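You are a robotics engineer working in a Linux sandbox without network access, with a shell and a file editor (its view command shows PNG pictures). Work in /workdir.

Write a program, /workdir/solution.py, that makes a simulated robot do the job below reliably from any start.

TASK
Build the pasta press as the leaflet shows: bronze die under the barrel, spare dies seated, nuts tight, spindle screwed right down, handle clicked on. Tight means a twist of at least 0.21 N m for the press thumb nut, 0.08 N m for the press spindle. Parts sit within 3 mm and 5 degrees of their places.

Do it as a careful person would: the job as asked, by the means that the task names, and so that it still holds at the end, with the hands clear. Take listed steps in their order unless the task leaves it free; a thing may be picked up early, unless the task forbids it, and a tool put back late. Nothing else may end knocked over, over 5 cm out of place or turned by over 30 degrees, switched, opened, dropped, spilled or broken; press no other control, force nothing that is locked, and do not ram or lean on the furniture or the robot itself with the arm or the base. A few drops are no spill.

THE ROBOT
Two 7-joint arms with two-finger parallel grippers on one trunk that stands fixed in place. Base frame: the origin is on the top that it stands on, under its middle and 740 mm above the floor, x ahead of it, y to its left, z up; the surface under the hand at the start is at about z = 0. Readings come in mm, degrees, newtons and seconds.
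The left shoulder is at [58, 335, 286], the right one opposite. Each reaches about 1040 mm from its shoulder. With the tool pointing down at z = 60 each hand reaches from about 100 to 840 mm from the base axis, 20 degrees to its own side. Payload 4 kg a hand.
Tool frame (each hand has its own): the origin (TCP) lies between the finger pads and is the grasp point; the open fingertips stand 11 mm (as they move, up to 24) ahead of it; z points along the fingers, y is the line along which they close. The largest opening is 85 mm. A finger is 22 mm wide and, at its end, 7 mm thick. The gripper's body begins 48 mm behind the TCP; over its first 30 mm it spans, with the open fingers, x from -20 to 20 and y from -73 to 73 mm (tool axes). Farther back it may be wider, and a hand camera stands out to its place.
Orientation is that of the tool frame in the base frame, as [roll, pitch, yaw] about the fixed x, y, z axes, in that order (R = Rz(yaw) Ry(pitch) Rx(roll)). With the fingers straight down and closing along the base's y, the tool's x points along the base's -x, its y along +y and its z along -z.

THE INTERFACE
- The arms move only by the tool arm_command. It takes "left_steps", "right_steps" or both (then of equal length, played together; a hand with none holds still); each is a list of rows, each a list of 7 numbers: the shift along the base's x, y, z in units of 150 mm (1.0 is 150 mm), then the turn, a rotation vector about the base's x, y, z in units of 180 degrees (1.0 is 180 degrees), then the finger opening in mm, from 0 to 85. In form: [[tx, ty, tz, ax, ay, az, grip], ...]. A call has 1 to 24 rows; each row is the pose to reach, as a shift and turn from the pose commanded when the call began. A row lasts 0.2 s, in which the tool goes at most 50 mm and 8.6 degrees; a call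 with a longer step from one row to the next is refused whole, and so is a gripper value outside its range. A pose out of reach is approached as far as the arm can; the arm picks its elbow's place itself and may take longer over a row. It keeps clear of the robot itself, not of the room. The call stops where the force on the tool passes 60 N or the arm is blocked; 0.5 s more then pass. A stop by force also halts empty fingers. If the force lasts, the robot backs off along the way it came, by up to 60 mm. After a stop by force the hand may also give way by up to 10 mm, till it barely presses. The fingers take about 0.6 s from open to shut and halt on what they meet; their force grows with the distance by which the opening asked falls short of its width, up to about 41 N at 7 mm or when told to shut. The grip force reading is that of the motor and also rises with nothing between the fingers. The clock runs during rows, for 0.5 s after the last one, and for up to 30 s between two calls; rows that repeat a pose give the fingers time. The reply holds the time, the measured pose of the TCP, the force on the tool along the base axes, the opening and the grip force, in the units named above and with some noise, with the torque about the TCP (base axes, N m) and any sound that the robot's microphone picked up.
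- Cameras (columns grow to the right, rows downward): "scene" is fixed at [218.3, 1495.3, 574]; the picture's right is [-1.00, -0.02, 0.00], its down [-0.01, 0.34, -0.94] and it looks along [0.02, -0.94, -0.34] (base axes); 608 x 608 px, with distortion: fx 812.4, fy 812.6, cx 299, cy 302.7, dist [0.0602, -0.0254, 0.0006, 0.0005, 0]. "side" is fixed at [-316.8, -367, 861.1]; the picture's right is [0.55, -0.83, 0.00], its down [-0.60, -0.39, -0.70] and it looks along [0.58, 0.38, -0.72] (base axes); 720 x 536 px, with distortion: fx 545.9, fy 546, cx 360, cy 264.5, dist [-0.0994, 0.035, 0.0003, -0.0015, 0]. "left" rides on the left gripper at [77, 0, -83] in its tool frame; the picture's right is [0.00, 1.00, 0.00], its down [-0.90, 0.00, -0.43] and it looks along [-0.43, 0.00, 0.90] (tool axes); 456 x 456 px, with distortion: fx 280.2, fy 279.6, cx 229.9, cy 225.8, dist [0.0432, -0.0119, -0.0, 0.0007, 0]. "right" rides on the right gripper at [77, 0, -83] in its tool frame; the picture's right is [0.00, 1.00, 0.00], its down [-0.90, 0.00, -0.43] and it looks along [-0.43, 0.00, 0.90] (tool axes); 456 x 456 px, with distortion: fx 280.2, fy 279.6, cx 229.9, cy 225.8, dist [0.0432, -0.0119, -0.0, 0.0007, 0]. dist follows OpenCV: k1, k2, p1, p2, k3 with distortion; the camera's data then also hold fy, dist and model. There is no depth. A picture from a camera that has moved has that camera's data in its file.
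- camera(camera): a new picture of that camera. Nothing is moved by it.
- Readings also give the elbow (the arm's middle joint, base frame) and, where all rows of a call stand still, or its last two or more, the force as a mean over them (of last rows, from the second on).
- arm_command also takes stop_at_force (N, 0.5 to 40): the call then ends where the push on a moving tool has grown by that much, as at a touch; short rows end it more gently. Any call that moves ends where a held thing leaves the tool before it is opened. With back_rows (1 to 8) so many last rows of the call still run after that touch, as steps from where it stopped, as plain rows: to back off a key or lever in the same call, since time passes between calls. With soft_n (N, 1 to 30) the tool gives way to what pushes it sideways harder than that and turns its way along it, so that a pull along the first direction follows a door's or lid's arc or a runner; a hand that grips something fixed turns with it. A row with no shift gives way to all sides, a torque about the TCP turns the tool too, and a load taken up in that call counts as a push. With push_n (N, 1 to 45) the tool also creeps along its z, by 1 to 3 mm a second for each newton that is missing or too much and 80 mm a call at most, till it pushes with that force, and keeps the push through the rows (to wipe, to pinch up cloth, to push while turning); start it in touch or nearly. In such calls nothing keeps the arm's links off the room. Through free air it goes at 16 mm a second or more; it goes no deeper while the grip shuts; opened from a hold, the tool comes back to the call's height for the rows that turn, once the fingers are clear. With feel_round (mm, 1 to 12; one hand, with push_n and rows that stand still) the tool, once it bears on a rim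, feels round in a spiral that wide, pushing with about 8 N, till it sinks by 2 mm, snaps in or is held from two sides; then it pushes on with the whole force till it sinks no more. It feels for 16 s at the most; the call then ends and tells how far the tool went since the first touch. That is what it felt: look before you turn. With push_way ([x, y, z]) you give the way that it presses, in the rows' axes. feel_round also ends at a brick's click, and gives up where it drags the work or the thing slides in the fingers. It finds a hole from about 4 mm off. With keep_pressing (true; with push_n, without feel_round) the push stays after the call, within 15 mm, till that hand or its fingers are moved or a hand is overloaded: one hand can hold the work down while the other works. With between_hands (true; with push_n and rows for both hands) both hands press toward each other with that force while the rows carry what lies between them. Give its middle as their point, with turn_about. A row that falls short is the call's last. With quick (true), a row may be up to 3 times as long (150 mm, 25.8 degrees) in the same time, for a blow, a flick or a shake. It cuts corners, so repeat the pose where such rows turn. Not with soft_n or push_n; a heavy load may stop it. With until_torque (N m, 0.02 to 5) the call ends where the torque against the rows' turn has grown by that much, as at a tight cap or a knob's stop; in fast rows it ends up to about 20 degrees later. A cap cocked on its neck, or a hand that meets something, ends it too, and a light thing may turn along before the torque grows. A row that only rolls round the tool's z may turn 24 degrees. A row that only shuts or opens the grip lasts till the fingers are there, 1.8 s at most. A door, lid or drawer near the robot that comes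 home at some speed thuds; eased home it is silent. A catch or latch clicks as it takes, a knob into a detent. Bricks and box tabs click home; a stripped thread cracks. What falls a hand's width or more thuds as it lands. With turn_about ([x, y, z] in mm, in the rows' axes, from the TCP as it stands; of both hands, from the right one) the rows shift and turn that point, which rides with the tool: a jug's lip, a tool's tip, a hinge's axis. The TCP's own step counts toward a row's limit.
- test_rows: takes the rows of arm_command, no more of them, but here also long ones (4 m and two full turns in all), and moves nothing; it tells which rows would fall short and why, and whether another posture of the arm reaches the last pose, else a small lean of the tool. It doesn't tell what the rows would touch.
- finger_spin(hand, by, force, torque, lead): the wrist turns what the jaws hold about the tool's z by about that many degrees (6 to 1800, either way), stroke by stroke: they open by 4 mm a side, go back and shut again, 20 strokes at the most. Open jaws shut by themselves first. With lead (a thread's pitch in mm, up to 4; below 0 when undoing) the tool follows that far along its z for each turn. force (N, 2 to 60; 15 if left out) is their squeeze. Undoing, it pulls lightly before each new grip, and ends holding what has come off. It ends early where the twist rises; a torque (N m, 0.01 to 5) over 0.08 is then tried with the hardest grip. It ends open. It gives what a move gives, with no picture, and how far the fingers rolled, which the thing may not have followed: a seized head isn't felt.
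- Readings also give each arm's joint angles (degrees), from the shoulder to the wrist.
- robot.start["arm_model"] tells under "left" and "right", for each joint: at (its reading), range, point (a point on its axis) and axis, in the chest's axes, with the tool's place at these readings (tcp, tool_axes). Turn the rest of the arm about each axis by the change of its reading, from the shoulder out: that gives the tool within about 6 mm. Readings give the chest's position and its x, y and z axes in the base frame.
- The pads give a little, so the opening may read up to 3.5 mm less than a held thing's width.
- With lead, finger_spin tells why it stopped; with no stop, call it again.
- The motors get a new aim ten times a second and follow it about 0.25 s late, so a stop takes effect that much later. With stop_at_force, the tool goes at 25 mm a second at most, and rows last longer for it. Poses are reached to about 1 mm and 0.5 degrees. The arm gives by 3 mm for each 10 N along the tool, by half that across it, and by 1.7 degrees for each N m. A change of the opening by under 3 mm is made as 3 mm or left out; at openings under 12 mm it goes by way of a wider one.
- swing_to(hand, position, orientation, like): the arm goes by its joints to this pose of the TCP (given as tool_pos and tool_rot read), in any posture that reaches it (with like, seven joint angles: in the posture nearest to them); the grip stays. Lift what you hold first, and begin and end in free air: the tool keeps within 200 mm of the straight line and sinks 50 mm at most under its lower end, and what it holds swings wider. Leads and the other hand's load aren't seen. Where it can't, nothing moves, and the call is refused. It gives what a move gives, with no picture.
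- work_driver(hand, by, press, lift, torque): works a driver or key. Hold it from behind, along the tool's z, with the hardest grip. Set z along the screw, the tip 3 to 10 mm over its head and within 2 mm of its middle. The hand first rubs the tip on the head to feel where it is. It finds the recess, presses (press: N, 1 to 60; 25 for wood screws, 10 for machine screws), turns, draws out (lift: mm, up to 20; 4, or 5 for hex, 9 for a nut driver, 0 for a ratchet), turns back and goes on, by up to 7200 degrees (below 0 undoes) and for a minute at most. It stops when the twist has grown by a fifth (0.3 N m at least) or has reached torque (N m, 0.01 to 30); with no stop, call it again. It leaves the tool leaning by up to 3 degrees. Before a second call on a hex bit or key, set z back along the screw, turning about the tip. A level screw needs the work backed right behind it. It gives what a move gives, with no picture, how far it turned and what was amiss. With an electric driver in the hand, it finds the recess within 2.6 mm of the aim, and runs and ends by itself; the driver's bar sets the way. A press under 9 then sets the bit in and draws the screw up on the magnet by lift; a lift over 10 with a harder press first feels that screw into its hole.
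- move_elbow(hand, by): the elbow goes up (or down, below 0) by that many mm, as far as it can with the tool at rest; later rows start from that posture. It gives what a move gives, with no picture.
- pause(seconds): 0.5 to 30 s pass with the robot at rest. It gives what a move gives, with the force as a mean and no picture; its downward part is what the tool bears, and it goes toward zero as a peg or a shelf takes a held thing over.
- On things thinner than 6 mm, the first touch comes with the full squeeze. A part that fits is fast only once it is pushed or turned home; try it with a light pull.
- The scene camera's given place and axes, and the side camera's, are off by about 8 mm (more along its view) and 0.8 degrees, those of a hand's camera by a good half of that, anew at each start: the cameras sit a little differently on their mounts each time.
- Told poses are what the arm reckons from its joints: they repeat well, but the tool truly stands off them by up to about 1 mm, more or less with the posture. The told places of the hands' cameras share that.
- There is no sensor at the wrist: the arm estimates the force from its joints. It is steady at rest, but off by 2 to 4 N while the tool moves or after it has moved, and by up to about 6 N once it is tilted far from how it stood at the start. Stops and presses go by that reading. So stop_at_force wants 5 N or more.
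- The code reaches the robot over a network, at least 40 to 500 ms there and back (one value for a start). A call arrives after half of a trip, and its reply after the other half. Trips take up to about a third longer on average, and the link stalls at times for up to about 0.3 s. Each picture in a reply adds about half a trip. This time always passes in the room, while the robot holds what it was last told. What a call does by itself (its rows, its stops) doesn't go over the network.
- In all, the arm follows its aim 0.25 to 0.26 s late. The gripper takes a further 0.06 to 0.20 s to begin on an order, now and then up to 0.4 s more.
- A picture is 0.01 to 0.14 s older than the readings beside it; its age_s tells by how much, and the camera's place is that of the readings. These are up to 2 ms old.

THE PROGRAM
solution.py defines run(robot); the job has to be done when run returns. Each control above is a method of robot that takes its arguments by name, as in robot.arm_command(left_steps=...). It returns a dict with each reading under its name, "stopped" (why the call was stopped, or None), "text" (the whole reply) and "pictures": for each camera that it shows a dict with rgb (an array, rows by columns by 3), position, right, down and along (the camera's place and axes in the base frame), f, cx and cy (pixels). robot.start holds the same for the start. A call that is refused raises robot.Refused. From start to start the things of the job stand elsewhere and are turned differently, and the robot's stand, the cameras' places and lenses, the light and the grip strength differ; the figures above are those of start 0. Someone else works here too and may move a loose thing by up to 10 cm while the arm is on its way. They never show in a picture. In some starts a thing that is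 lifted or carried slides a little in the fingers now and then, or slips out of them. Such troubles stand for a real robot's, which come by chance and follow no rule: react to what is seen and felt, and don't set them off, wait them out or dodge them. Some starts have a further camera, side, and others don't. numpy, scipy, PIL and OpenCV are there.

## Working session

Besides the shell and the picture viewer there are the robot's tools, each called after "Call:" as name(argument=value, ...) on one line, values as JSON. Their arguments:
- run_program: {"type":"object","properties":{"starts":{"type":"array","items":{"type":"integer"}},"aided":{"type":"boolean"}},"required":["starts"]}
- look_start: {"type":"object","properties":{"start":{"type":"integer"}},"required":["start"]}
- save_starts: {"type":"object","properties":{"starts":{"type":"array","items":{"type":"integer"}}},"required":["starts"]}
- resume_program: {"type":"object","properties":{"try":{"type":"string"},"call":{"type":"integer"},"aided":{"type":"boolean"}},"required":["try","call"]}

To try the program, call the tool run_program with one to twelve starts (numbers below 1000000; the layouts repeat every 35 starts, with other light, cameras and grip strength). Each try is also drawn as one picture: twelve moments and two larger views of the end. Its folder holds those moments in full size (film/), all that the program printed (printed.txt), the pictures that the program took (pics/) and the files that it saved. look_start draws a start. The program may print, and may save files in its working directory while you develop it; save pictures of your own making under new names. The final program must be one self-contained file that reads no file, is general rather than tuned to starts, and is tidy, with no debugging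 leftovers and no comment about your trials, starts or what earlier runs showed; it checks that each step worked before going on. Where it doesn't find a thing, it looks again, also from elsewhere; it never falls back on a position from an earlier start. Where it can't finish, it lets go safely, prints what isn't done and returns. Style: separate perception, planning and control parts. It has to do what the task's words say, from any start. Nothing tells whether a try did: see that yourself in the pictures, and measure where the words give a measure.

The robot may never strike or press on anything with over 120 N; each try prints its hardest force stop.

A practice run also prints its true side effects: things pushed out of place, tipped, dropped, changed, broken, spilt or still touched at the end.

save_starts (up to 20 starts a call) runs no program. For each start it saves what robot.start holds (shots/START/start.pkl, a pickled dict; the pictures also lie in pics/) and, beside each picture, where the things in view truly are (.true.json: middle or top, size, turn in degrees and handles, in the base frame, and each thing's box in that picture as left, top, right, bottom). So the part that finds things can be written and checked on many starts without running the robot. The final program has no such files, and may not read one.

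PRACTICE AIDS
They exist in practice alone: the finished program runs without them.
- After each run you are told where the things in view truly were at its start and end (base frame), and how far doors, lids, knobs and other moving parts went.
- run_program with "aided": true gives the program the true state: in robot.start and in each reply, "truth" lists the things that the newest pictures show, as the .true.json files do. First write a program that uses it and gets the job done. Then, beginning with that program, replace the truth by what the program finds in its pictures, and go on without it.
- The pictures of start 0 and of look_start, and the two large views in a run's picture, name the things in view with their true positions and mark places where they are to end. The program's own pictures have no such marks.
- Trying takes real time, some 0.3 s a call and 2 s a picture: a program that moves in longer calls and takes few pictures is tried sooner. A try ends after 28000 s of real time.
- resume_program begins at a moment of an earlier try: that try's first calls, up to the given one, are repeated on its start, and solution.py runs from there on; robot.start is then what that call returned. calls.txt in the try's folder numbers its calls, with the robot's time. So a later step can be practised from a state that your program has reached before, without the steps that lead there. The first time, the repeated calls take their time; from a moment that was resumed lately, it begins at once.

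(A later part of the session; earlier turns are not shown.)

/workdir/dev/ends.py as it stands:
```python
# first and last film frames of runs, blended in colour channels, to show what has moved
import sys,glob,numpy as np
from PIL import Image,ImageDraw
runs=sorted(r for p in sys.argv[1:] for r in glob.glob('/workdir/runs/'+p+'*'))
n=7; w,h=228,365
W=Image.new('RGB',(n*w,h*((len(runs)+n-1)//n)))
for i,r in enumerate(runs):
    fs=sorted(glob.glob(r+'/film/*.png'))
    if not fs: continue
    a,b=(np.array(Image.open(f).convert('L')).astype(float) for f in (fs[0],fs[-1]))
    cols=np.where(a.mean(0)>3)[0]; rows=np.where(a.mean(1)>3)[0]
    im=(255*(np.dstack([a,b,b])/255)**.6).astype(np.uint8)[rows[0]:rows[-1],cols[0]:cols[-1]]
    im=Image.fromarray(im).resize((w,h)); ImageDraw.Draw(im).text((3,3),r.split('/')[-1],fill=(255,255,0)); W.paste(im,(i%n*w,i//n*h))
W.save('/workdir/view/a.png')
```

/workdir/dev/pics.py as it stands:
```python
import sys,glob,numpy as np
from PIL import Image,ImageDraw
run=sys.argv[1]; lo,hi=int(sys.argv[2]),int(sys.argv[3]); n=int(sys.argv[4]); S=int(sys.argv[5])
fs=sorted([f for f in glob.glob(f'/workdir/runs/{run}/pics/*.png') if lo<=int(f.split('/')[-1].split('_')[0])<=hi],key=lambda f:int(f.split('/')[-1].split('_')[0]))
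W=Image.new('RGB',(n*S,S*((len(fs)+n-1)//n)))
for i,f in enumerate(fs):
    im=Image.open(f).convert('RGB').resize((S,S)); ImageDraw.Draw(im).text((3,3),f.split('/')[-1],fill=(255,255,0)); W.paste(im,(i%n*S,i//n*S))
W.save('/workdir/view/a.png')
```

Call:
run_program(starts=[167,134,135,136,138,139,140,141,142,143,144,157])

```text
start 167: the program ran to its end; ended at 1883 s after 863 calls; force stops 0; side effects: none; picture: runs/038_start167/film.png
truly, at the start (base frame, mm): pasta press base middle [290.0, -164.0, 110.0], turned 79.0 degrees; catch dish middle [368.0, 120.0, 12.0], turned -59.0 degrees; white die middle [124.0, -256.0, 8.0], turned 170.0 degrees; red die middle [132.0, -600.0, 8.0], turned 170.0 degrees; short press column middle [481.0, -648.0, 31.0], turned -47.0 degrees; long press column middle [476.0, -415.0, 60.0], turned -88.0 degrees; short press column middle [379.0, -345.0, 31.0], turned 101.0 degrees; long press column middle [478.0, -470.0, 60.0], turned -88.0 degrees; die plate middle [231.0, 264.0, 6.0], turned -66.0 degrees; bronze die middle [356.0, -455.0, 8.0], turned -163.0 degrees; press barrel middle [357.0, 313.0, 32.0], turned 166.0 degrees; press piston middle [202.0, -483.0, 38.0], turned -122.0 degrees; press bridge middle [223.0, 17.0, 11.0], turned -179.0 degrees; press thumb nut middle [233.0, -322.0, 8.0], turned 172.0 degrees; press thumb nut middle [305.0, -387.0, 8.0], turned -180.0 degrees; press spindle middle [387.0, -588.0, 12.0], turned -29.0 degrees
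truly, at the end (base frame, mm): pasta press base middle [290.0, -164.0, 110.0], turned 79.0 degrees; catch dish middle [265.0, -159.0, 28.0], turned -101.0 degrees; white die middle [320.0, -218.0, 24.0], turned 129.0 degrees; red die middle [339.0, -125.0, 24.0], turned -66.0 degrees; short press column middle [279.0, -88.0, 47.0], turned -134.0 degrees; long press column middle [279.0, -89.0, 140.0], turned 168.0 degrees; short press column middle [251.0, -230.0, 47.0], turned 138.0 degrees; long press column middle [251.0, -230.0, 140.0], turned 139.0 degrees; die plate middle [265.0, -159.0, 84.0], turned -101.0 degrees; bronze die middle [266.0, -160.0, 92.0], turned -70.0 degrees; press barrel middle [265.0, -160.0, 122.0], turned 140.0 degrees; press piston middle [264.0, -160.0, 137.0], turned 47.0 degrees; press bridge middle [266.0, -160.0, 201.0], turned 79.0 degrees; press thumb nut middle [251.0, -230.0, 209.0], turned 76.0 degrees; press thumb nut middle [279.0, -89.0, 209.0], turned -161.0 degrees; press spindle middle [266.0, -160.0, 223.0], turned -44.0 degrees
The pasta press is built.

start 134: the program ran to its end; ended at 2106 s after 858 calls; force stops 0; side effects: none; picture: runs/038_start134/film.png
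truly, at the start (base frame, mm): pasta press base middle [211.0, 121.0, 110.0], turned 115.0 degrees; catch dish middle [189.0, 314.0, 12.0], turned -150.0 degrees; white die middle [219.0, -48.0, 8.0], turned 147.0 degrees; red die middle [294.0, -192.0, 8.0], turned -161.0 degrees; short press column middle [599.0, -236.0, 31.0], turned 85.0 degrees; long press column middle [440.0, -129.0, 60.0], turned -90.0 degrees; short press column middle [507.0, -63.0, 31.0], turned -141.0 degrees; long press column middle [440.0, -184.0, 60.0], turned -90.0 degrees; die plate middle [165.0, 448.0, 6.0], turned 12.0 degrees; bronze die middle [205.0, -144.0, 8.0], turned 52.0 degrees; press barrel middle [491.0, 527.0, 32.0], turned 153.0 degrees; press piston middle [217.0, -310.0, 38.0], turned 107.0 degrees; press bridge middle [544.0, 440.0, 11.0], turned 171.0 degrees; press thumb nut middle [507.0, 48.0, 8.0], turned -148.0 degrees; press thumb nut middle [321.0, -46.0, 8.0], turned -179.0 degrees; press spindle middle [506.0, -348.0, 12.0], turned -68.0 degrees
truly, at the end (base frame, mm): pasta press base middle [211.0, 121.0, 110.0], turned 115.0 degrees; catch dish middle [187.0, 111.0, 28.0], turned -65.0 degrees; white die middle [268.0, 94.0, 24.0], turned -43.0 degrees; red die middle [227.0, 182.0, 24.0], turned 74.0 degrees; short press column middle [157.0, 175.0, 47.0], turned -40.0 degrees; long press column middle [218.0, 45.0, 140.0], turned 136.0 degrees; short press column middle [219.0, 45.0, 47.0], turned -88.0 degrees; long press column middle [158.0, 176.0, 140.0], turned -41.0 degrees; die plate middle [188.0, 110.0, 84.0], turned -65.0 degrees; bronze die middle [188.0, 111.0, 92.0], turned -150.0 degrees; press barrel middle [188.0, 112.0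, 122.0], turned -148.0 degrees; press piston middle [188.0, 112.0, 137.0], turned -89.0 degrees; press bridge middle [188.0, 110.0, 201.0], turned 115.0 degrees; press thumb nut middle [158.0, 175.0, 209.0], turned 155.0 degrees; press thumb nut middle [219.0, 45.0, 209.0], turned 118.0 degrees; press spindle middle [188.0, 110.0, 223.0], turned 17.0 degrees
long column: the long column has slipped out of the fingers
The pasta press is built.

start 135: the program ran to its end; ended at 2182 s after 860 calls; force stops 0; side effects: none; picture: runs/038_start135/film.png
truly, at the start (base frame, mm): pasta press base middle [312.0, 184.0, 110.0], turned -84.0 degrees; catch dish middle [375.0, 431.0, 12.0], turned -44.0 degrees; white die middle [224.0, -86.0, 8.0], turned -18.0 degrees; red die middle [155.0, -238.0, 8.0], turned -18.0 degrees; short press column middle [306.0, -278.0, 31.0], turned -134.0 degrees; long press column middle [435.0, -132.0, 60.0], turned -90.0 degrees; short press column middle [618.0, -245.0, 31.0], turned -35.0 degrees; long press column middle [435.0, -187.0, 60.0], turned -90.0 degrees; die plate middle [207.0, 442.0, 6.0], turned 126.0 degrees; bronze die middle [155.0, -147.0, 8.0], turned -121.0 degrees; press barrel middle [404.0, 546.0, 32.0], turned -5.0 degrees; press piston middle [516.0, -206.0, 38.0], turned 174.0 degrees; press bridge middle [144.0, 88.0, 11.0], turned 66.0 degrees; press thumb nut middle [267.0, 3.0, 8.0], turned 33.0 degrees; press thumb nut middle [280.0, -184.0, 8.0], turned 97.0 degrees; press spindle middle [312.0, -355.0, 12.0], turned 93.0 degrees
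truly, at the end (base frame, mm): pasta press base middle [312.0, 184.0, 110.0], turned -84.0 degrees; catch dish middle [337.0, 186.0, 28.0], turned -84.0 degrees; white die middle [266.0, 227.0, 24.0], turned -57.0 degrees; red die middle [276.0, 131.0, 24.0], turned -56.0 degrees; short press column middle [345.0, 115.0, 47.0], turned 38.0 degrees; long press column middle [329.0, 258.0, 140.0], turned 52.0 degrees; short press column middle [329.0, 257.0, 47.0], turned -164.0 degrees; long press column middle [345.0, 114.0, 140.0], turned -53.0 degrees; die plate middle [336.0, 187.0, 84.0], turned -84.0 degrees; bronze die middle [337.0, 186.0, 92.0], turned 35.0 degrees; press barrel middle [337.0, 186.0, 122.0], turned 32.0 degrees; press piston middle [336.0, 185.0, 137.0], turned -149.0 degrees; press bridge middle [337.0, 187.0, 201.0], turned 96.0 degrees; press thumb nut middle [329.0, 258.0, 209.0], turned 31.0 degrees; press thumb nut middle [345.0, 115.0, 209.0], turned 20.0 degrees; press spindle middle [337.0, 187.0, 223.0], turned -61.0 degrees
The pasta press is built.

start 136: the program ran to its end; ended at 1850 s after 816 calls; force stops 0; side effects: none; picture: runs/038_start136/film.png
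truly, at the start (base frame, mm): pasta press base middle [369.0, 43.0, 110.0], turned -82.0 degrees; catch dish middle [317.0, 228.0, 12.0], turned -29.0 degrees; white die middle [233.0, -85.0, 8.0], turned 118.0 degrees; red die middle [192.0, -371.0, 8.0], turned -7.0 degrees; short press column middle [600.0, -113.0, 31.0], turned -178.0 degrees; long press column middle [435.0, -232.0, 60.0], turned -90.0 degrees; short press column middle [229.0, -175.0, 31.0], turned -49.0 degrees; long press column middle [435.0, -287.0, 60.0], turned -90.0 degrees; die plate middle [107.0, 83.0, 6.0], turned -84.0 degrees; bronze die middle [85.0, -90.0, 8.0], turned 95.0 degrees; press barrel middle [222.0, 391.0, 32.0], turned -159.0 degrees; press piston middle [548.0, -312.0, 38.0], turned -179.0 degrees; press bridge middle [406.0, 401.0, 11.0], turned 92.0 degrees; press thumb nut middle [355.0, -125.0, 8.0], turned 106.0 degrees; press thumb nut middle [352.0, -184.0, 8.0], turned -77.0 degrees; press spindle middle [350.0, -482.0, 12.0], turned -108.0 degrees
truly, at the end (base frame, mm): pasta press base middle [369.0, 43.0, 110.0], turned -82.0 degrees; catch dish middle [393.0, 47.0, 28.0], turned -82.0 degrees; white die middle [321.0, 85.0, 24.0], turned -69.0 degrees; red die middle [335.0, -11.0, 24.0], turned 166.0 degrees; long press column middle [383.0, 118.0, 140.0], turned 43.0 degrees; short press column middle [383.0, 118.0, 47.0], turned 64.0 degrees; long press column middle [404.0, -25.0, 140.0], turned 116.0 degrees; die plate middle [394.0, 46.0, 84.0], turned -82.0 degrees; press barrel middle [394.0, 46.0, 122.0], turned -61.0 degrees; press piston middle [395.0, 47.0, 137.0], turned -140.0 degrees; press bridge middle [393.0, 47.0, 201.0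], turned -82.0 degrees; press thumb nut middle [383.0, 118.0, 209.0], turned -174.0 degrees; press thumb nut middle [404.0, -25.0, 209.0], turned 0.0 degrees; press spindle middle [393.0, 47.0, 223.0], turned 58.0 degrees; press handle middle [393.0, 47.0, 273.0], turned -81.0 degrees
The pasta press is built.

start 138: the program ran to its end; ended at 2135 s after 859 calls; force stops 0; side effects: none; picture: runs/038_start138/film.png
truly, at the start (base frame, mm): pasta press base middle [208.0, 174.0, 110.0], turned -175.0 degrees; catch dish middle [622.0, 392.0, 12.0], turned 61.0 degrees; white die middle [245.0, -1.0, 8.0], turned -61.0 degrees; red die middle [214.0, -118.0, 8.0], turned -93.0 degrees; short press column middle [510.0, 7.0, 31.0], turned 114.0 degrees; long press column middle [433.0, -117.0, 60.0], turned -91.0 degrees; short press column middle [151.0, -21.0, 31.0], turned 142.0 degrees; long press column middle [432.0, -172.0, 60.0], turned -91.0 degrees; die plate middle [269.0, 408.0, 6.0], turned 100.0 degrees; bronze die middle [271.0, -213.0, 8.0], turned 27.0 degrees; press barrel middle [382.0, 500.0, 32.0], turned 3.0 degrees; press piston middle [238.0, -311.0, 38.0], turned 18.0 degrees; press bridge middle [363.0, 342.0, 11.0], turned -87.0 degrees; press thumb nut middle [341.0, 35.0, 8.0], turned -58.0 degrees; press thumb nut middle [273.0, -74.0, 8.0], turned -49.0 degrees; press spindle middle [530.0, -263.0, 12.0], turned 78.0 degrees
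truly, at the end (base frame, mm): pasta press base middle [208.0, 174.0, 110.0], turned -175.0 degrees; catch dish middle [210.0, 150.0, 28.0], turned 5.0 degrees; white die middle [253.0, 220.0, 24.0], turned 156.0 degrees; red die middle [157.0, 212.0, 24.0], turned -88.0 degrees; short press column middle [138.0, 144.0, 47.0], turned -32.0 degrees; long press column middle [282.0, 156.0, 140.0], turned -72.0 degrees; short press column middle [282.0, 155.0, 47.0], turned 64.0 degrees; long press column middle [138.0, 143.0, 140.0], turned -84.0 degrees; die plate middle [210.0, 149.0, 84.0], turned -176.0 degrees; bronze die middle [210.0, 149.0, 92.0], turned 92.0 degrees; press barrel middle [210.0, 149.0, 122.0], turned -83.0 degrees; press piston middle [209.0, 149.0, 137.0], turned -142.0 degrees; press bridge middle [211.0, 149.0, 201.0], turned -175.0 degrees; press thumb nut middle [138.0, 144.0, 209.0], turned -88.0 degrees; press thumb nut middle [282.0, 155.0, 209.0], turned -54.0 degrees; press spindle middle [211.0, 149.0, 223.0], turned 160.0 degrees
dish: the fingers missed the dish
The pasta press is built.

start 139: the program ran to its end; ended at 1917 s after 868 calls; force stops 0; side effects: none; picture: runs/038_start139/film.png
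truly, at the start (base frame, mm): pasta press base middle [282.0, -12.0, 110.0], turned -90.0 degrees; catch dish middle [379.0, 231.0, 12.0], turned 79.0 degrees; white die middle [153.0, -219.0, 8.0], turned -97.0 degrees; red die middle [274.0, -325.0, 8.0], turned 28.0 degrees; short press column middle [328.0, -367.0, 31.0], turned 98.0 degrees; long press column middle [401.0, -274.0, 60.0], turned -89.0 degrees; short press column middle [509.0, -313.0, 31.0], turned -87.0 degrees; long press column middle [402.0, -329.0, 60.0], turned -89.0 degrees; die plate middle [115.0, 178.0, 6.0], turned 118.0 degrees; bronze die middle [236.0, -228.0, 8.0], turned -34.0 degrees; press barrel middle [293.0, 356.0, 32.0], turned -13.0 degrees; press piston middle [478.0, -233.0, 38.0], turned -22.0 degrees; press bridge middle [247.0, 218.0, 11.0], turned -75.0 degrees; press thumb nut middle [295.0, -177.0, 8.0], turned -103.0 degrees; press thumb nut middle [208.0, -159.0, 8.0], turned 143.0 degrees; press spindle middle [411.0, -503.0, 12.0], turned -74.0 degrees
truly, at the end (base frame, mm): pasta press base middle [282.0, -12.0, 110.0], turned -90.0 degrees; catch dish middle [308.0, -12.0, 28.0], turned -90.0 degrees; white die middle [241.0, 36.0, 24.0], turned -67.0 degrees; red die middle [242.0, -60.0, 24.0], turned -92.0 degrees; short press column middle [307.0, 60.0, 47.0], turned 99.0 degrees; long press column middle [307.0, 60.0, 140.0], turned 135.0 degrees; short press column middle [307.0, -84.0, 47.0], turned 107.0 degrees; long press column middle [307.0, -84.0, 140.0], turned 105.0 degrees; die plate middle [307.0, -12.0, 84.0], turned -90.0 degrees; bronze die middle [307.0, -13.0, 92.0], turned 146.0 degrees; press barrel middle [307.0, -14.0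, 122.0], turned 47.0 degrees; press piston middle [306.0, -14.0, 137.0], turned 24.0 degrees; press bridge middle [308.0, -12.0, 201.0], turned -90.0 degrees; press thumb nut middle [307.0, -84.0, 209.0], turned -9.0 degrees; press thumb nut middle [307.0, 60.0, 209.0], turned -115.0 degrees; press spindle middle [308.0, -12.0, 223.0], turned 157.0 degrees
bridge: the fingers missed the bridge
The pasta press is built.

start 140: the program ran to its end; ended at 2597 s after 1119 calls; force stops 0; side effects: none; picture: runs/038_start140/film.png
truly, at the start (base frame, mm): pasta press base middle [279.0, 236.0, 110.0], turned 12.0 degrees; catch dish middle [451.0, 554.0, 12.0], turned -158.0 degrees; white die middle [172.0, 53.0, 8.0], turned 157.0 degrees; red die middle [276.0, -182.0, 8.0], turned 151.0 degrees; short press column middle [357.0, -165.0, 31.0], turned -69.0 degrees; long press column middle [435.0, -132.0, 60.0], turned -90.0 degrees; short press column middle [501.0, -102.0, 31.0], turned 87.0 degrees; long press column middle [435.0, -187.0, 60.0], turned -90.0 degrees; die plate middle [336.0, 416.0, 6.0], turned -145.0 degrees; bronze die middle [86.0, -100.0, 8.0], turned -117.0 degrees; press barrel middle [158.0, 520.0, 32.0], turned 127.0 degrees; press piston middle [630.0, -215.0, 38.0], turned 50.0 degrees; press bridge middle [510.0, 393.0, 11.0], turned -83.0 degrees; press thumb nut middle [254.0, -12.0, 8.0], turned -3.0 degrees; press thumb nut middle [342.0, -101.0, 8.0], turned -179.0 degrees; press spindle middle [435.0, -244.0, 52.0], turned -90.0 degrees
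truly, at the end (base frame, mm): pasta press base middle [279.0, 236.0, 110.0], turned 12.0 degrees; catch dish middle [274.0, 260.0, 28.0], turned 12.0 degrees; white die middle [240.0, 185.0, 24.0], turned -134.0 degrees; red die middle [335.0, 206.0, 24.0], turned -32.0 degrees; short press column middle [203.0, 246.0, 47.0], turned 68.0 degrees; long press column middle [204.0, 246.0, 140.0], turned 27.0 degrees; short press column middle [344.0, 275.0, 47.0], turned 69.0 degrees; long press column middle [344.0, 275.0, 140.0], turned 149.0 degrees; die plate middle [274.0, 261.0, 84.0], turned -168.0 degrees; bronze die middle [275.0, 261.0, 92.0], turned 151.0 degrees; press barrel middle [276.0, 261.0, 122.0], turned 50.0 degrees; press piston middle [275.0, 262.0, 137.0], turned 137.0 degrees; press bridge middle [275.0, 260.0, 201.0], turned 12.0 degrees; press thumb nut middle [344.0, 275.0, 209.0], turned 2.0 degrees; press thumb nut middle [203.0, 245.0, 209.0], turned 5.0 degrees; press spindle middle [275.0, 260.0, 223.0], turned -62.0 degrees
bronze die: the fingers missed the bronze die
handle: the handle has slipped out of the fingers
handle: no hand could take the handle as it lay
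handle: no hand could take the handle as it lay
handle: no hand could take the handle as it lay
handle: the other hand missed the handle
handle: the fingers missed the handle
handle: the fingers missed the handle
handle: no hand could take the handle as it lay
handle: the fingers missed the handle
handle: the handle is not where it was
Stopped: the handle could not be fitted
Not done: handle

start 141: the program ran to its end; ended at 1854 s after 816 calls; force stops 0; side effects: none; picture: runs/038_start141/film.png
truly, at the start (base frame, mm): pasta press base middle [302.0, 150.0, 110.0], turned -1.0 degrees; catch dish middle [484.0, 466.0, 12.0], turned 102.0 degrees; white die middle [78.0, 46.0, 8.0], turned 103.0 degrees; red die middle [296.0, -207.0, 8.0], turned 170.0 degrees; short press column middle [248.0, 52.0, 31.0], turned -101.0 degrees; long press column middle [496.0, -149.0, 60.0], turned -90.0 degrees; short press column middle [199.0, 32.0, 31.0], turned -17.0 degrees; long press column middle [496.0, -204.0, 60.0], turned -90.0 degrees; die plate middle [301.0, 480.0, 6.0], turned -104.0 degrees; bronze die middle [189.0, -118.0, 8.0], turned 158.0 degrees; press barrel middle [183.0, 466.0, 32.0], turned -107.0 degrees; press piston middle [369.0, -199.0, 38.0], turned 130.0 degrees; press bridge middle [410.0, 319.0, 11.0], turned -9.0 degrees; press thumb nut middle [414.0, 31.0, 8.0], turned -68.0 degrees; press thumb nut middle [356.0, -36.0, 8.0], turned -98.0 degrees; press spindle middle [341.0, -327.0, 12.0], turned 30.0 degrees
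truly, at the end (base frame, mm): pasta press base middle [302.0, 150.0, 110.0], turned -1.0 degrees; catch dish middle [304.0, 175.0, 28.0], turned -1.0 degrees; white die middle [253.0, 111.0, 24.0], turned -169.0 degrees; red die middle [349.0, 108.0, 24.0], turned -26.0 degrees; short press column middle [231.0, 177.0, 47.0], turned -131.0 degrees; long press column middle [232.0, 177.0, 140.0], turned 59.0 degrees; short press column middle [375.0, 173.0, 47.0], turned -80.0 degrees; long press column middle [375.0, 174.0, 140.0], turned -17.0 degrees; die plate middle [304.0, 176.0, 84.0], turned 179.0 degrees; bronze die middle [303.0, 175.0, 92.0], turned -23.0 degrees; press barrel middle [303.0, 175.0, 122.0], turned 177.0 degrees; press piston middle [302.0, 174.0, 137.0], turned -66.0 degrees; press bridge middle [304.0, 175.0, 201.0], turned -1.0 degrees; press thumb nut middle [375.0, 174.0, 209.0], turned 163.0 degrees; press thumb nut middle [231.0, 177.0, 209.0], turned -33.0 degrees; press spindle middle [304.0, 175.0, 223.0], turned -107.0 degrees
The pasta press is built.

start 142: the program ran to its end; ended at 1759 s after 845 calls; force stops 0; side effects: none; picture: runs/038_start142/film.png
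truly, at the start (base frame, mm): pasta press base middle [291.0, 24.0, 110.0], turned -13.0 degrees; catch dish middle [500.0, 372.0, 12.0], turned 173.0 degrees; white die middle [151.0, -123.0, 8.0], turned -144.0 degrees; red die middle [175.0, -385.0, 8.0], turned -91.0 degrees; short press column middle [454.0, -97.0, 31.0], turned -157.0 degrees; long press column middle [451.0, -272.0, 60.0], turned -89.0 degrees; short press column middle [491.0, -48.0, 31.0], turned 64.0 degrees; long press column middle [452.0, -327.0, 60.0], turned -89.0 degrees; die plate middle [215.0, 233.0, 6.0], turned 38.0 degrees; bronze die middle [129.0, -239.0, 8.0], turned -136.0 degrees; press barrel middle [357.0, 340.0, 32.0], turned 137.0 degrees; press piston middle [257.0, -209.0, 38.0], turned 116.0 degrees; press bridge middle [356.0, 524.0, 11.0], turned -125.0 degrees; press thumb nut middle [229.0, -103.0, 8.0], turned 148.0 degrees; press thumb nut middle [345.0, -118.0, 8.0], turned -82.0 degrees; press spindle middle [405.0, -433.0, 15.0], turned -74.0 degrees
truly, at the end (base frame, mm): pasta press base middle [291.0, 24.0, 110.0], turned -13.0 degrees; catch dish middle [297.0, 48.0, 28.0], turned -13.0 degrees; white die middle [235.0, -5.0, 24.0], turned 113.0 degrees; red die middle [328.0, -26.0, 24.0], turned -116.0 degrees; short press column middle [227.0, 65.0, 47.0], turned -7.0 degrees; long press column middle [227.0, 65.0, 140.0], turned -87.0 degrees; short press column middle [366.0, 33.0, 47.0], turned 35.0 degrees; long press column middle [367.0, 33.0, 140.0], turned -87.0 degrees; die plate middle [298.0, 49.0, 84.0], turned -13.0 degrees; bronze die middle [297.0, 49.0, 92.0], turned -164.0 degrees; press barrel middle [297.0, 49.0, 122.0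], turned -160.0 degrees; press piston middle [297.0, 49.0, 137.0], turned 132.0 degrees; press bridge middle [297.0, 48.0, 201.0], turned 167.0 degrees; press thumb nut middle [227.0, 65.0, 209.0], turned -23.0 degrees; press thumb nut middle [367.0, 33.0, 209.0], turned -91.0 degrees; press spindle middle [297.0, 48.0, 223.0], turned -75.0 degrees
The pasta press is built.

start 143: the program ran to its end; ended at 2139 s after 821 calls; force stops 0; side effects: none; picture: runs/038_start143/film.png
truly, at the start (base frame, mm): pasta press base middle [265.0, 139.0, 110.0], turned -17.0 degrees; catch dish middle [442.0, 329.0, 12.0], turned 58.0 degrees; white die middle [189.0, -50.0, 8.0], turned 42.0 degrees; red die middle [69.0, -178.0, 8.0], turned 19.0 degrees; short press column middle [446.0, -35.0, 41.0], turned -106.0 degrees; long press column middle [455.0, -104.0, 60.0], turned -85.0 degrees; short press column middle [261.0, -302.0, 31.0], turned -142.0 degrees; long press column middle [460.0, -158.0, 60.0], turned -85.0 degrees; die plate middle [305.0, 507.0, 6.0], turned 175.0 degrees; bronze die middle [268.0, -62.0, 8.0], turned -97.0 degrees; press barrel middle [234.0, 312.0, 32.0], turned 141.0 degrees; press piston middle [416.0, -322.0, 38.0], turned 31.0 degrees; press bridge middle [345.0, 365.0, 11.0], turned -95.0 degrees; press thumb nut middle [380.0, -15.0, 8.0], turned 91.0 degrees; press thumb nut middle [334.0, -66.0, 8.0], turned -97.0 degrees; press spindle middle [334.0, -191.0, 12.0], turned -72.0 degrees
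truly, at the end (base frame, mm): pasta press base middle [265.0, 139.0, 110.0], turned -17.0 degrees; catch dish middle [272.0, 163.0, 28.0], turned -17.0 degrees; white die middle [206.0, 114.0, 24.0], turned 130.0 degrees; red die middle [299.0, 85.0, 24.0], turned 61.0 degrees; short press column middle [203.0, 185.0, 47.0], turned 173.0 degrees; long press column middle [204.0, 184.0, 140.0], turned -85.0 degrees; short press column middle [341.0, 141.0, 47.0], turned 65.0 degrees; long press column middle [341.0, 142.0, 140.0], turned -86.0 degrees; die plate middle [273.0, 163.0, 84.0], turned -17.0 degrees; bronze die middle [272.0, 163.0, 92.0], turned -69.0 degrees; press barrel middle [272.0, 163.0, 122.0], turned 3.0 degrees; press piston middle [272.0, 163.0, 137.0], turned 149.0 degrees; press bridge middle [273.0, 163.0, 201.0], turned -16.0 degrees; press thumb nut middle [341.0, 142.0, 209.0], turned -140.0 degrees; press thumb nut middle [204.0, 184.0, 209.0], turned 56.0 degrees; press spindle middle [273.0, 163.0, 223.0], turned -80.0 degrees
The pasta press is built.

start 144: the program ran to its end; ended at 1956 s after 861 calls; force stops 0; side effects: none; picture: runs/038_start144/film.png
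truly, at the start (base frame, mm): pasta press base middle [249.0, -6.0, 110.0], turned 104.0 degrees; catch dish middle [416.0, 113.0, 12.0], turned -178.0 degrees; white die middle [170.0, -170.0, 8.0], turned 55.0 degrees; red die middle [98.0, -221.0, 8.0], turned 26.0 degrees; short press column middle [243.0, -325.0, 31.0], turned -74.0 degrees; long press column middle [389.0, -319.0, 60.0], turned -85.0 degrees; short press column middle [515.0, -311.0, 31.0], turned -73.0 degrees; long press column middle [393.0, -374.0, 60.0], turned -85.0 degrees; die plate middle [279.0, 318.0, 6.0], turned 107.0 degrees; bronze die middle [188.0, -295.0, 8.0], turned -122.0 degrees; press barrel middle [464.0, 264.0, 32.0], turned -176.0 degrees; press piston middle [194.0, -426.0, 38.0], turned -13.0 degrees; press bridge middle [93.0, -85.0, 11.0], turned 91.0 degrees; press thumb nut middle [252.0, -187.0, 8.0], turned 53.0 degrees; press thumb nut middle [318.0, -266.0, 8.0], turned -96.0 degrees; press spindle middle [361.0, -415.0, 16.0], turned 80.0 degrees
truly, at the end (base frame, mm): pasta press base middle [249.0, -6.0, 110.0], turned 104.0 degrees; catch dish middle [225.0, -12.0, 28.0], turned -76.0 degrees; white die middle [301.0, -43.0, 24.0], turned 143.0 degrees; red die middle [278.0, 51.0, 24.0], turned 41.0 degrees; short press column middle [207.0, 58.0, 47.0], turned 59.0 degrees; long press column middle [208.0, 58.0, 140.0], turned -57.0 degrees; short press column middle [242.0, -81.0, 47.0], turned 122.0 degrees; long press column middle [243.0, -82.0, 140.0], turned -26.0 degrees; die plate middle [225.0, -12.0, 84.0], turned -76.0 degrees; bronze die middle [224.0, -12.0, 92.0], turned 102.0 degrees; press barrel middle [225.0, -12.0, 122.0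], turned 138.0 degrees; press piston middle [224.0, -12.0, 137.0], turned -149.0 degrees; press bridge middle [226.0, -13.0, 201.0], turned 104.0 degrees; press thumb nut middle [242.0, -82.0, 209.0], turned 72.0 degrees; press thumb nut middle [208.0, 58.0, 209.0], turned -82.0 degrees; press spindle middle [226.0, -13.0, 223.0], turned 59.0 degrees
The pasta press is built.

start 157: the program ran to its end; ended at 2176 s after 960 calls; force stops 0; side effects: none; picture: runs/038_start157/film.png
truly, at the start (base frame, mm): pasta press base middle [342.0, 60.0, 110.0], turned -90.0 degrees; catch dish middle [450.0, 338.0, 12.0], turned 152.0 degrees; white die middle [212.0, -55.0, 8.0], turned 83.0 degrees; red die middle [221.0, -230.0, 8.0], turned 163.0 degrees; short press column middle [352.0, -304.0, 31.0], turned 60.0 degrees; long press column middle [447.0, -243.0, 60.0], turned -93.0 degrees; short press column middle [376.0, -88.0, 31.0], turned 161.0 degrees; long press column middle [444.0, -298.0, 60.0], turned -93.0 degrees; die plate middle [135.0, 108.0, 6.0], turned 84.0 degrees; bronze die middle [68.0, -79.0, 8.0], turned -119.0 degrees; press barrel middle [167.0, 286.0, 32.0], turned -97.0 degrees; press piston middle [199.0, -314.0, 38.0], turned 116.0 degrees; press bridge middle [290.0, 289.0, 11.0], turned -72.0 degrees; press thumb nut middle [250.0, -113.0, 8.0], turned 143.0 degrees; press thumb nut middle [308.0, -174.0, 8.0], turned 44.0 degrees; press spindle middle [373.0, -205.0, 12.0], turned -168.0 degrees
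truly, at the end (base frame, mm): pasta press base middle [342.0, 60.0, 110.0], turned -90.0 degrees; catch dish middle [368.0, 60.0, 28.0], turned 90.0 degrees; white die middle [300.0, 109.0, 24.0], turned -8.0 degrees; red die middle [300.0, 12.0, 24.0], turned -11.0 degrees; short press column middle [366.0, -12.0, 47.0], turned -164.0 degrees; long press column middle [367.0, 132.0, 140.0], turned -131.0 degrees; short press column middle [367.0, 132.0, 47.0], turned -6.0 degrees; long press column middle [367.0, -12.0, 140.0], turned -154.0 degrees; die plate middle [367.0, 60.0, 84.0], turned 90.0 degrees; bronze die middle [367.0, 60.0, 92.0], turned 68.0 degrees; press barrel middle [368.0, 59.0, 122.0], turned -68.0 degrees; press piston middle [368.0, 59.0, 137.0], turned 56.0 degrees; press bridge middle [367.0, 61.0, 201.0], turned -90.0 degrees; press thumb nut middle [367.0, 132.0, 209.0], turned 166.0 degrees; press thumb nut middle [367.0, -12.0, 209.0], turned 53.0 degrees; press spindle middle [367.0, 61.0, 223.0], turned 67.0 degrees
bronze die: the bronze die has slipped out of the fingers
bronze die: the bronze die has slipped out of the fingers
handle: no hand could take the handle as it lay
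The pasta press is built.
```

```bash
cd /workdir; wc -l /tmp/fuzz2.txt; grep -v '\[\]$' /tmp/fuzz2.txt | cut -c1-200; ls runs/038_start140/pics/*.png | sed 's/.*\///' | sort -n | tail -75 | tr '\n' ' '; python3 dev/ends.py 038; cp view/a.png view/b.png; python3 dev/pics.py 038_start140 770 945 8 200
```

```text
182 /tmp/fuzz2.txt
151 289s dish dish ^ die_plate die_plate die_plate die_plate die_plate die_plate die_plate die_plate die_plate die_plate die_plate die_plate die_plate die_plate die_plate die_plate die_plate die_plate
159 32s ^ red_die DRAW ['handle: no hand could take the handle as it lay']
163 56s white_die ^ white_die white_die white_die white_die white_die white_die white_die white_die white_die white_die white_die white_die white_die white_die red_die die_plate ['white die: no hand c
182 30s ^ DRAW die_plate barrel ['die plate: no hand could take the die plate as it lay']
185 100s dish ^ die_plate die_plate die_plate die_plate die_plate die_plate die_plate die_plate die_plate die_plate die_plate die_plate die_plate die_plate die_plate die_plate die_plate die_plate die_
201 26s ^ bridge DRAW DRAW ['handle: no hand could take the handle as it lay', 'handle: no hand could take the handle as it lay']
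228 42s ^ dish ^ die_plate bronze_die DRAW ['handle: no hand could take the handle as it lay']
231 28s die_plate DRAW ['handle: no hand could take the handle as it lay']
251 24s ^ barrel DRAW ['handle: no hand could take the handle as it lay']
293 27s ^ die_plate barrel DRAW ['handle: no hand could take the handle as it lay']
300 35s ^ piston DRAW bridge ['FAKE: falls short right', 'bridge: no hand could take the bridge as it lay']
302 44s ^ die_plate bronze_die DRAW bridge ['bridge: no hand could take the bridge as it lay']
313 39s barrel DRAW ['handle: no hand could take the handle as it lay']
325 44s ^ red_die ^ barrel DRAW ['handle: no hand could take the handle as it lay']
547_left.png 557_left.png 561_left.png 573_left.png 578_left.png 657_left.png 667_left.png 671_left.png 679_left.png 684_left.png 759_left.png 769_left.png 774_left.png 778_left.png 792_left.png 797_left.png 865_left.png 876_left.png 883_left.png 886_left.png 889_left.png 892_left.png 896_left.png 900_left.png 903_left.png 908_left.png 918_left.png 921_left.png 924_left.png 927_left.png 930_left.png 933_left.png 936_left.png 941_left.png 951_left.png 954_left.png 957_left.png 960_left.png 963_left.png 966_left.png 969_left.png 974_left.png 984_left.png 987_left.png 990_left.png 993_left.png 996_left.png 999_left.png 1002_left.png 1007_left.png 1017_left.png 1021_left.png 1040_left.png 1043_left.png 1046_left.png 1050_left.png 1063_left.png 1066_left.png 1070_left.png 1076_right.png 1089_right.png 1092_right.png 1095_right.png 1100_right.png 1110_right.png 1113_right.png 1116_right.png 1120_right.png 1134_right.png 1137_right.png 1140_right.png 1144_right.png 1154_right.png 1159_right.png 1181_left.png 
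```

View /workdir/view/a.png

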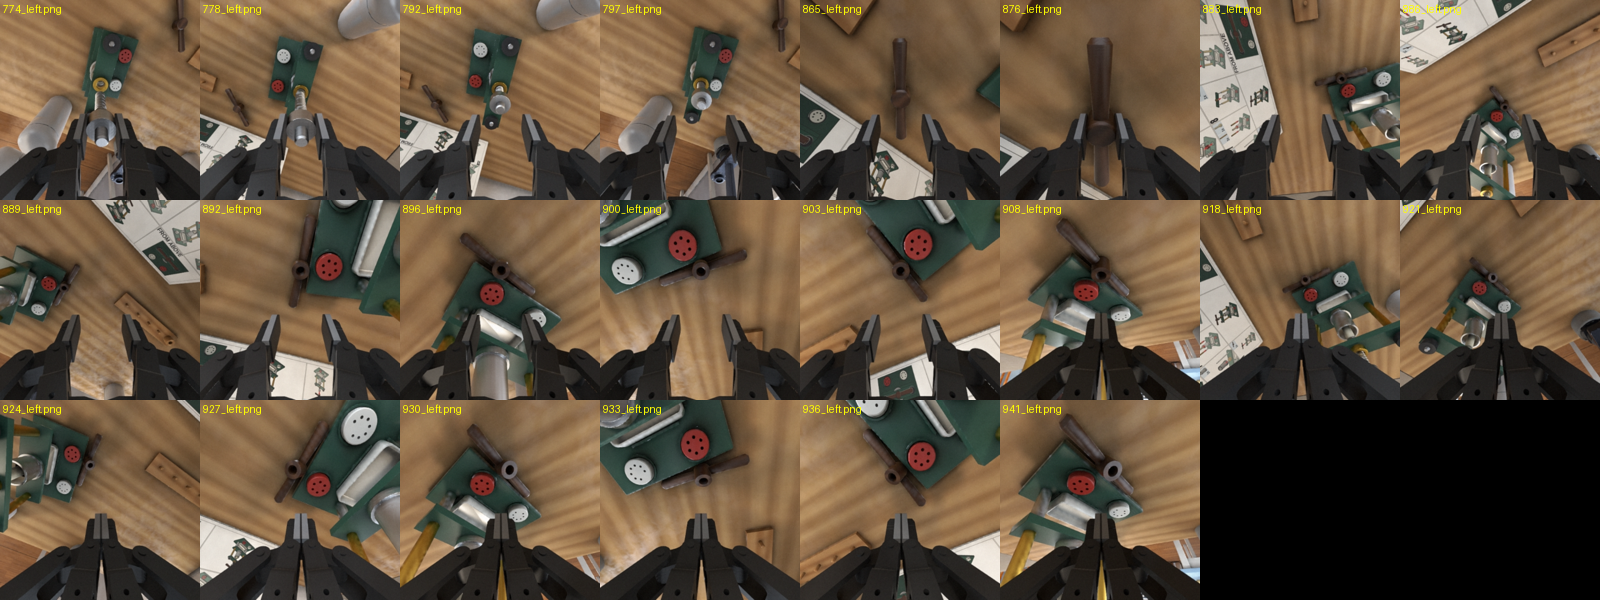

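View /workdir/view/b.png

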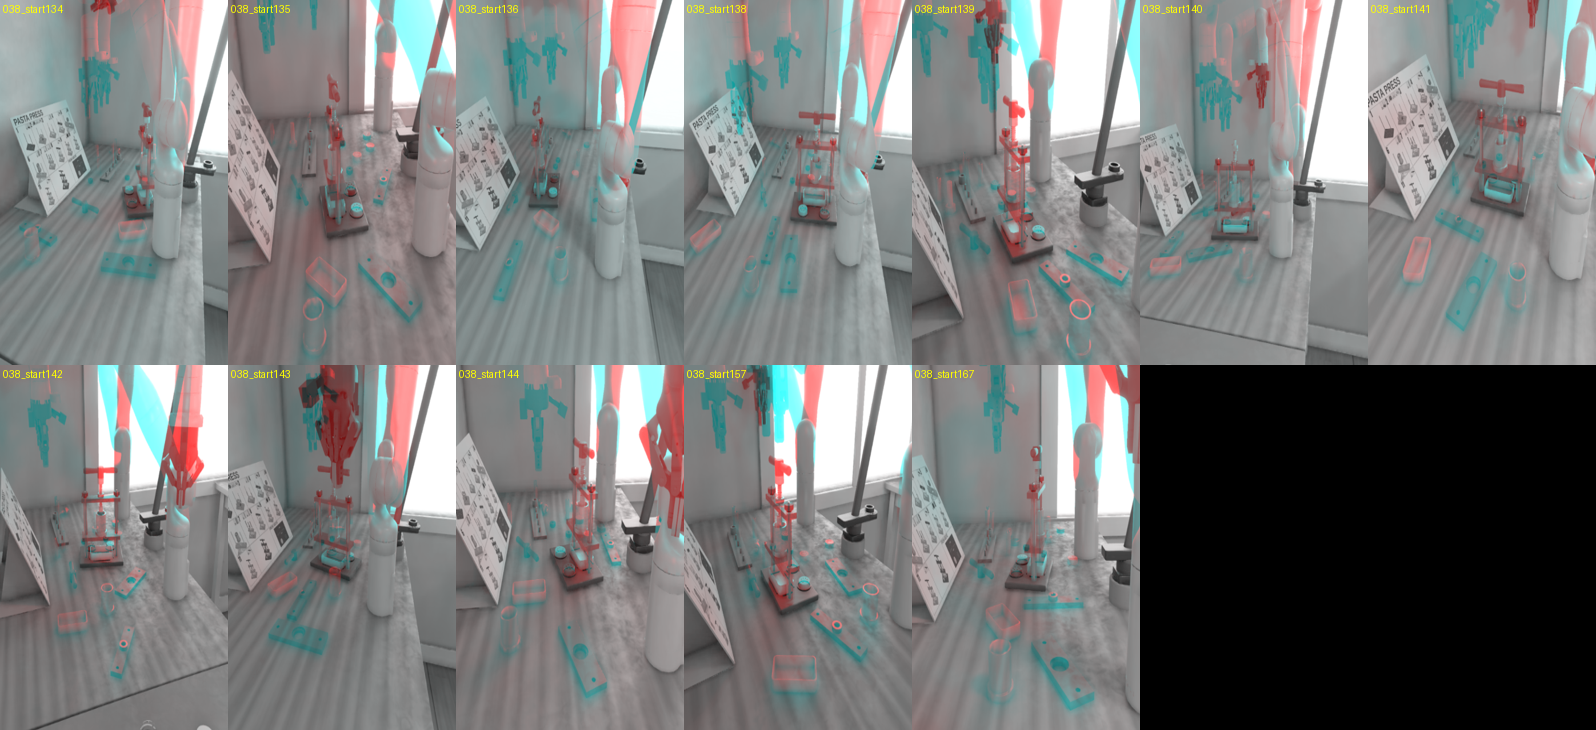

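```bash
cd /workdir && python3 dev/pics.py 038_start140 957 1200 8 200; sed -n 960,1119p runs/038_start140/calls.txt | awk '{printf "%s:%s ", $1, substr($4,1,3)}'; grep -E "^(151|163|185) " /tmp/fuzz2.txt | sed 's/\(die_plate \)\{4,\}/die_plate... /; s/\(white_die \)\{4,\}/white_die... /' | cut -c1-300
```

```text
960:arm 961:arm 962:arm 963:arm 964:arm 965:arm 966:arm 967:arm 968:swi 969:swi 970:arm 971:arm 972:arm 973:arm 974:swi 975:pau 976:cam 977:swi 978:pau 979:cam 980:swi 981:pau 982:cam 983:arm 984:swi 985:pau 986:cam 987:arm 988:arm 989:arm 990:arm 991:arm 992:arm 993:arm 994:arm 995:arm 996:arm 997:swi 998:pau 999:cam 1000:swi 1001:pau 1002:cam 1003:swi 1004:pau 1005:cam 1006:arm 1007:swi 1008:swi 1009:swi 1010:pau 1011:cam 1012:arm 1013:arm 1014:arm 1015:arm 1016:arm 1017:arm 1018:arm 1019:arm 1020:arm 1021:arm 1022:swi 1023:pau 1024:cam 1025:swi 1026:pau 1027:cam 1028:swi 1029:pau 1030:cam 1031:arm 1032:swi 1033:arm 1034:pau 1035:cam 1036:arm 1037:arm 1038:arm 1039:arm 1040:arm 1041:arm 1042:arm 1043:swi 1044:pau 1045:cam 1046:swi 1047:pau 1048:cam 1049:swi 1050:pau 1051:cam 1052:arm 1053:swi 1054:pau 1055:cam 1056:arm 1057:arm 1058:arm 1059:arm 1060:arm 1061:arm 1062:arm 1063:arm 1064:arm 1065:arm 1066:swi 1067:pau 1068:cam 1069:swi 1070:pau 1071:cam 1072:swi 1073:pau 1074:cam 1075:arm 1076:swi 1077:pau 1078:cam 1079:arm 1080:arm 1081:arm 1082:arm 1083:arm 1084:arm 1085:arm 1086:arm 1087:pau 1088:cam 1089:arm 1090:swi 1091:swi 1092:pau 1093:cam 1094:arm 1095:swi 1096:swi 1097:arm 1098:arm 1099:arm 1100:arm 1101:arm 1102:arm 1103:arm 1104:arm 1105:swi 1106:swi 1107:swi 1108:arm 1109:arm 1110:arm 1111:arm 1112:arm 1113:swi 1114:pau 1115:cam 1116:arm 1117:arm 1118:swi 1119:swi 151 289s dish dish ^ die_plate... ['die plate: no hand can take the die plate to its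 place', 'die plate: no hand can take the die plate to its place', 'die plate: no hand can take the die plate to its place', 'die plate: no hand can take the die plate to its place']
163 56s white_die ^ white_die... red_die die_plate ['white die: no hand can take the white die to its place', 'white die: no hand can take the white die to its place', 'white die: no hand can take the white die to its place', 'white die: no hand can take the white die to its place']
185 100s dish ^ die_plate... bronze_die ['die plate: no hand can take the die plate to its place', 'die plate: no hand can take the die plate to its place', 'die plate: no hand can take the die plate to its place', 'die plate: no hand can take the die plate to its place']
```

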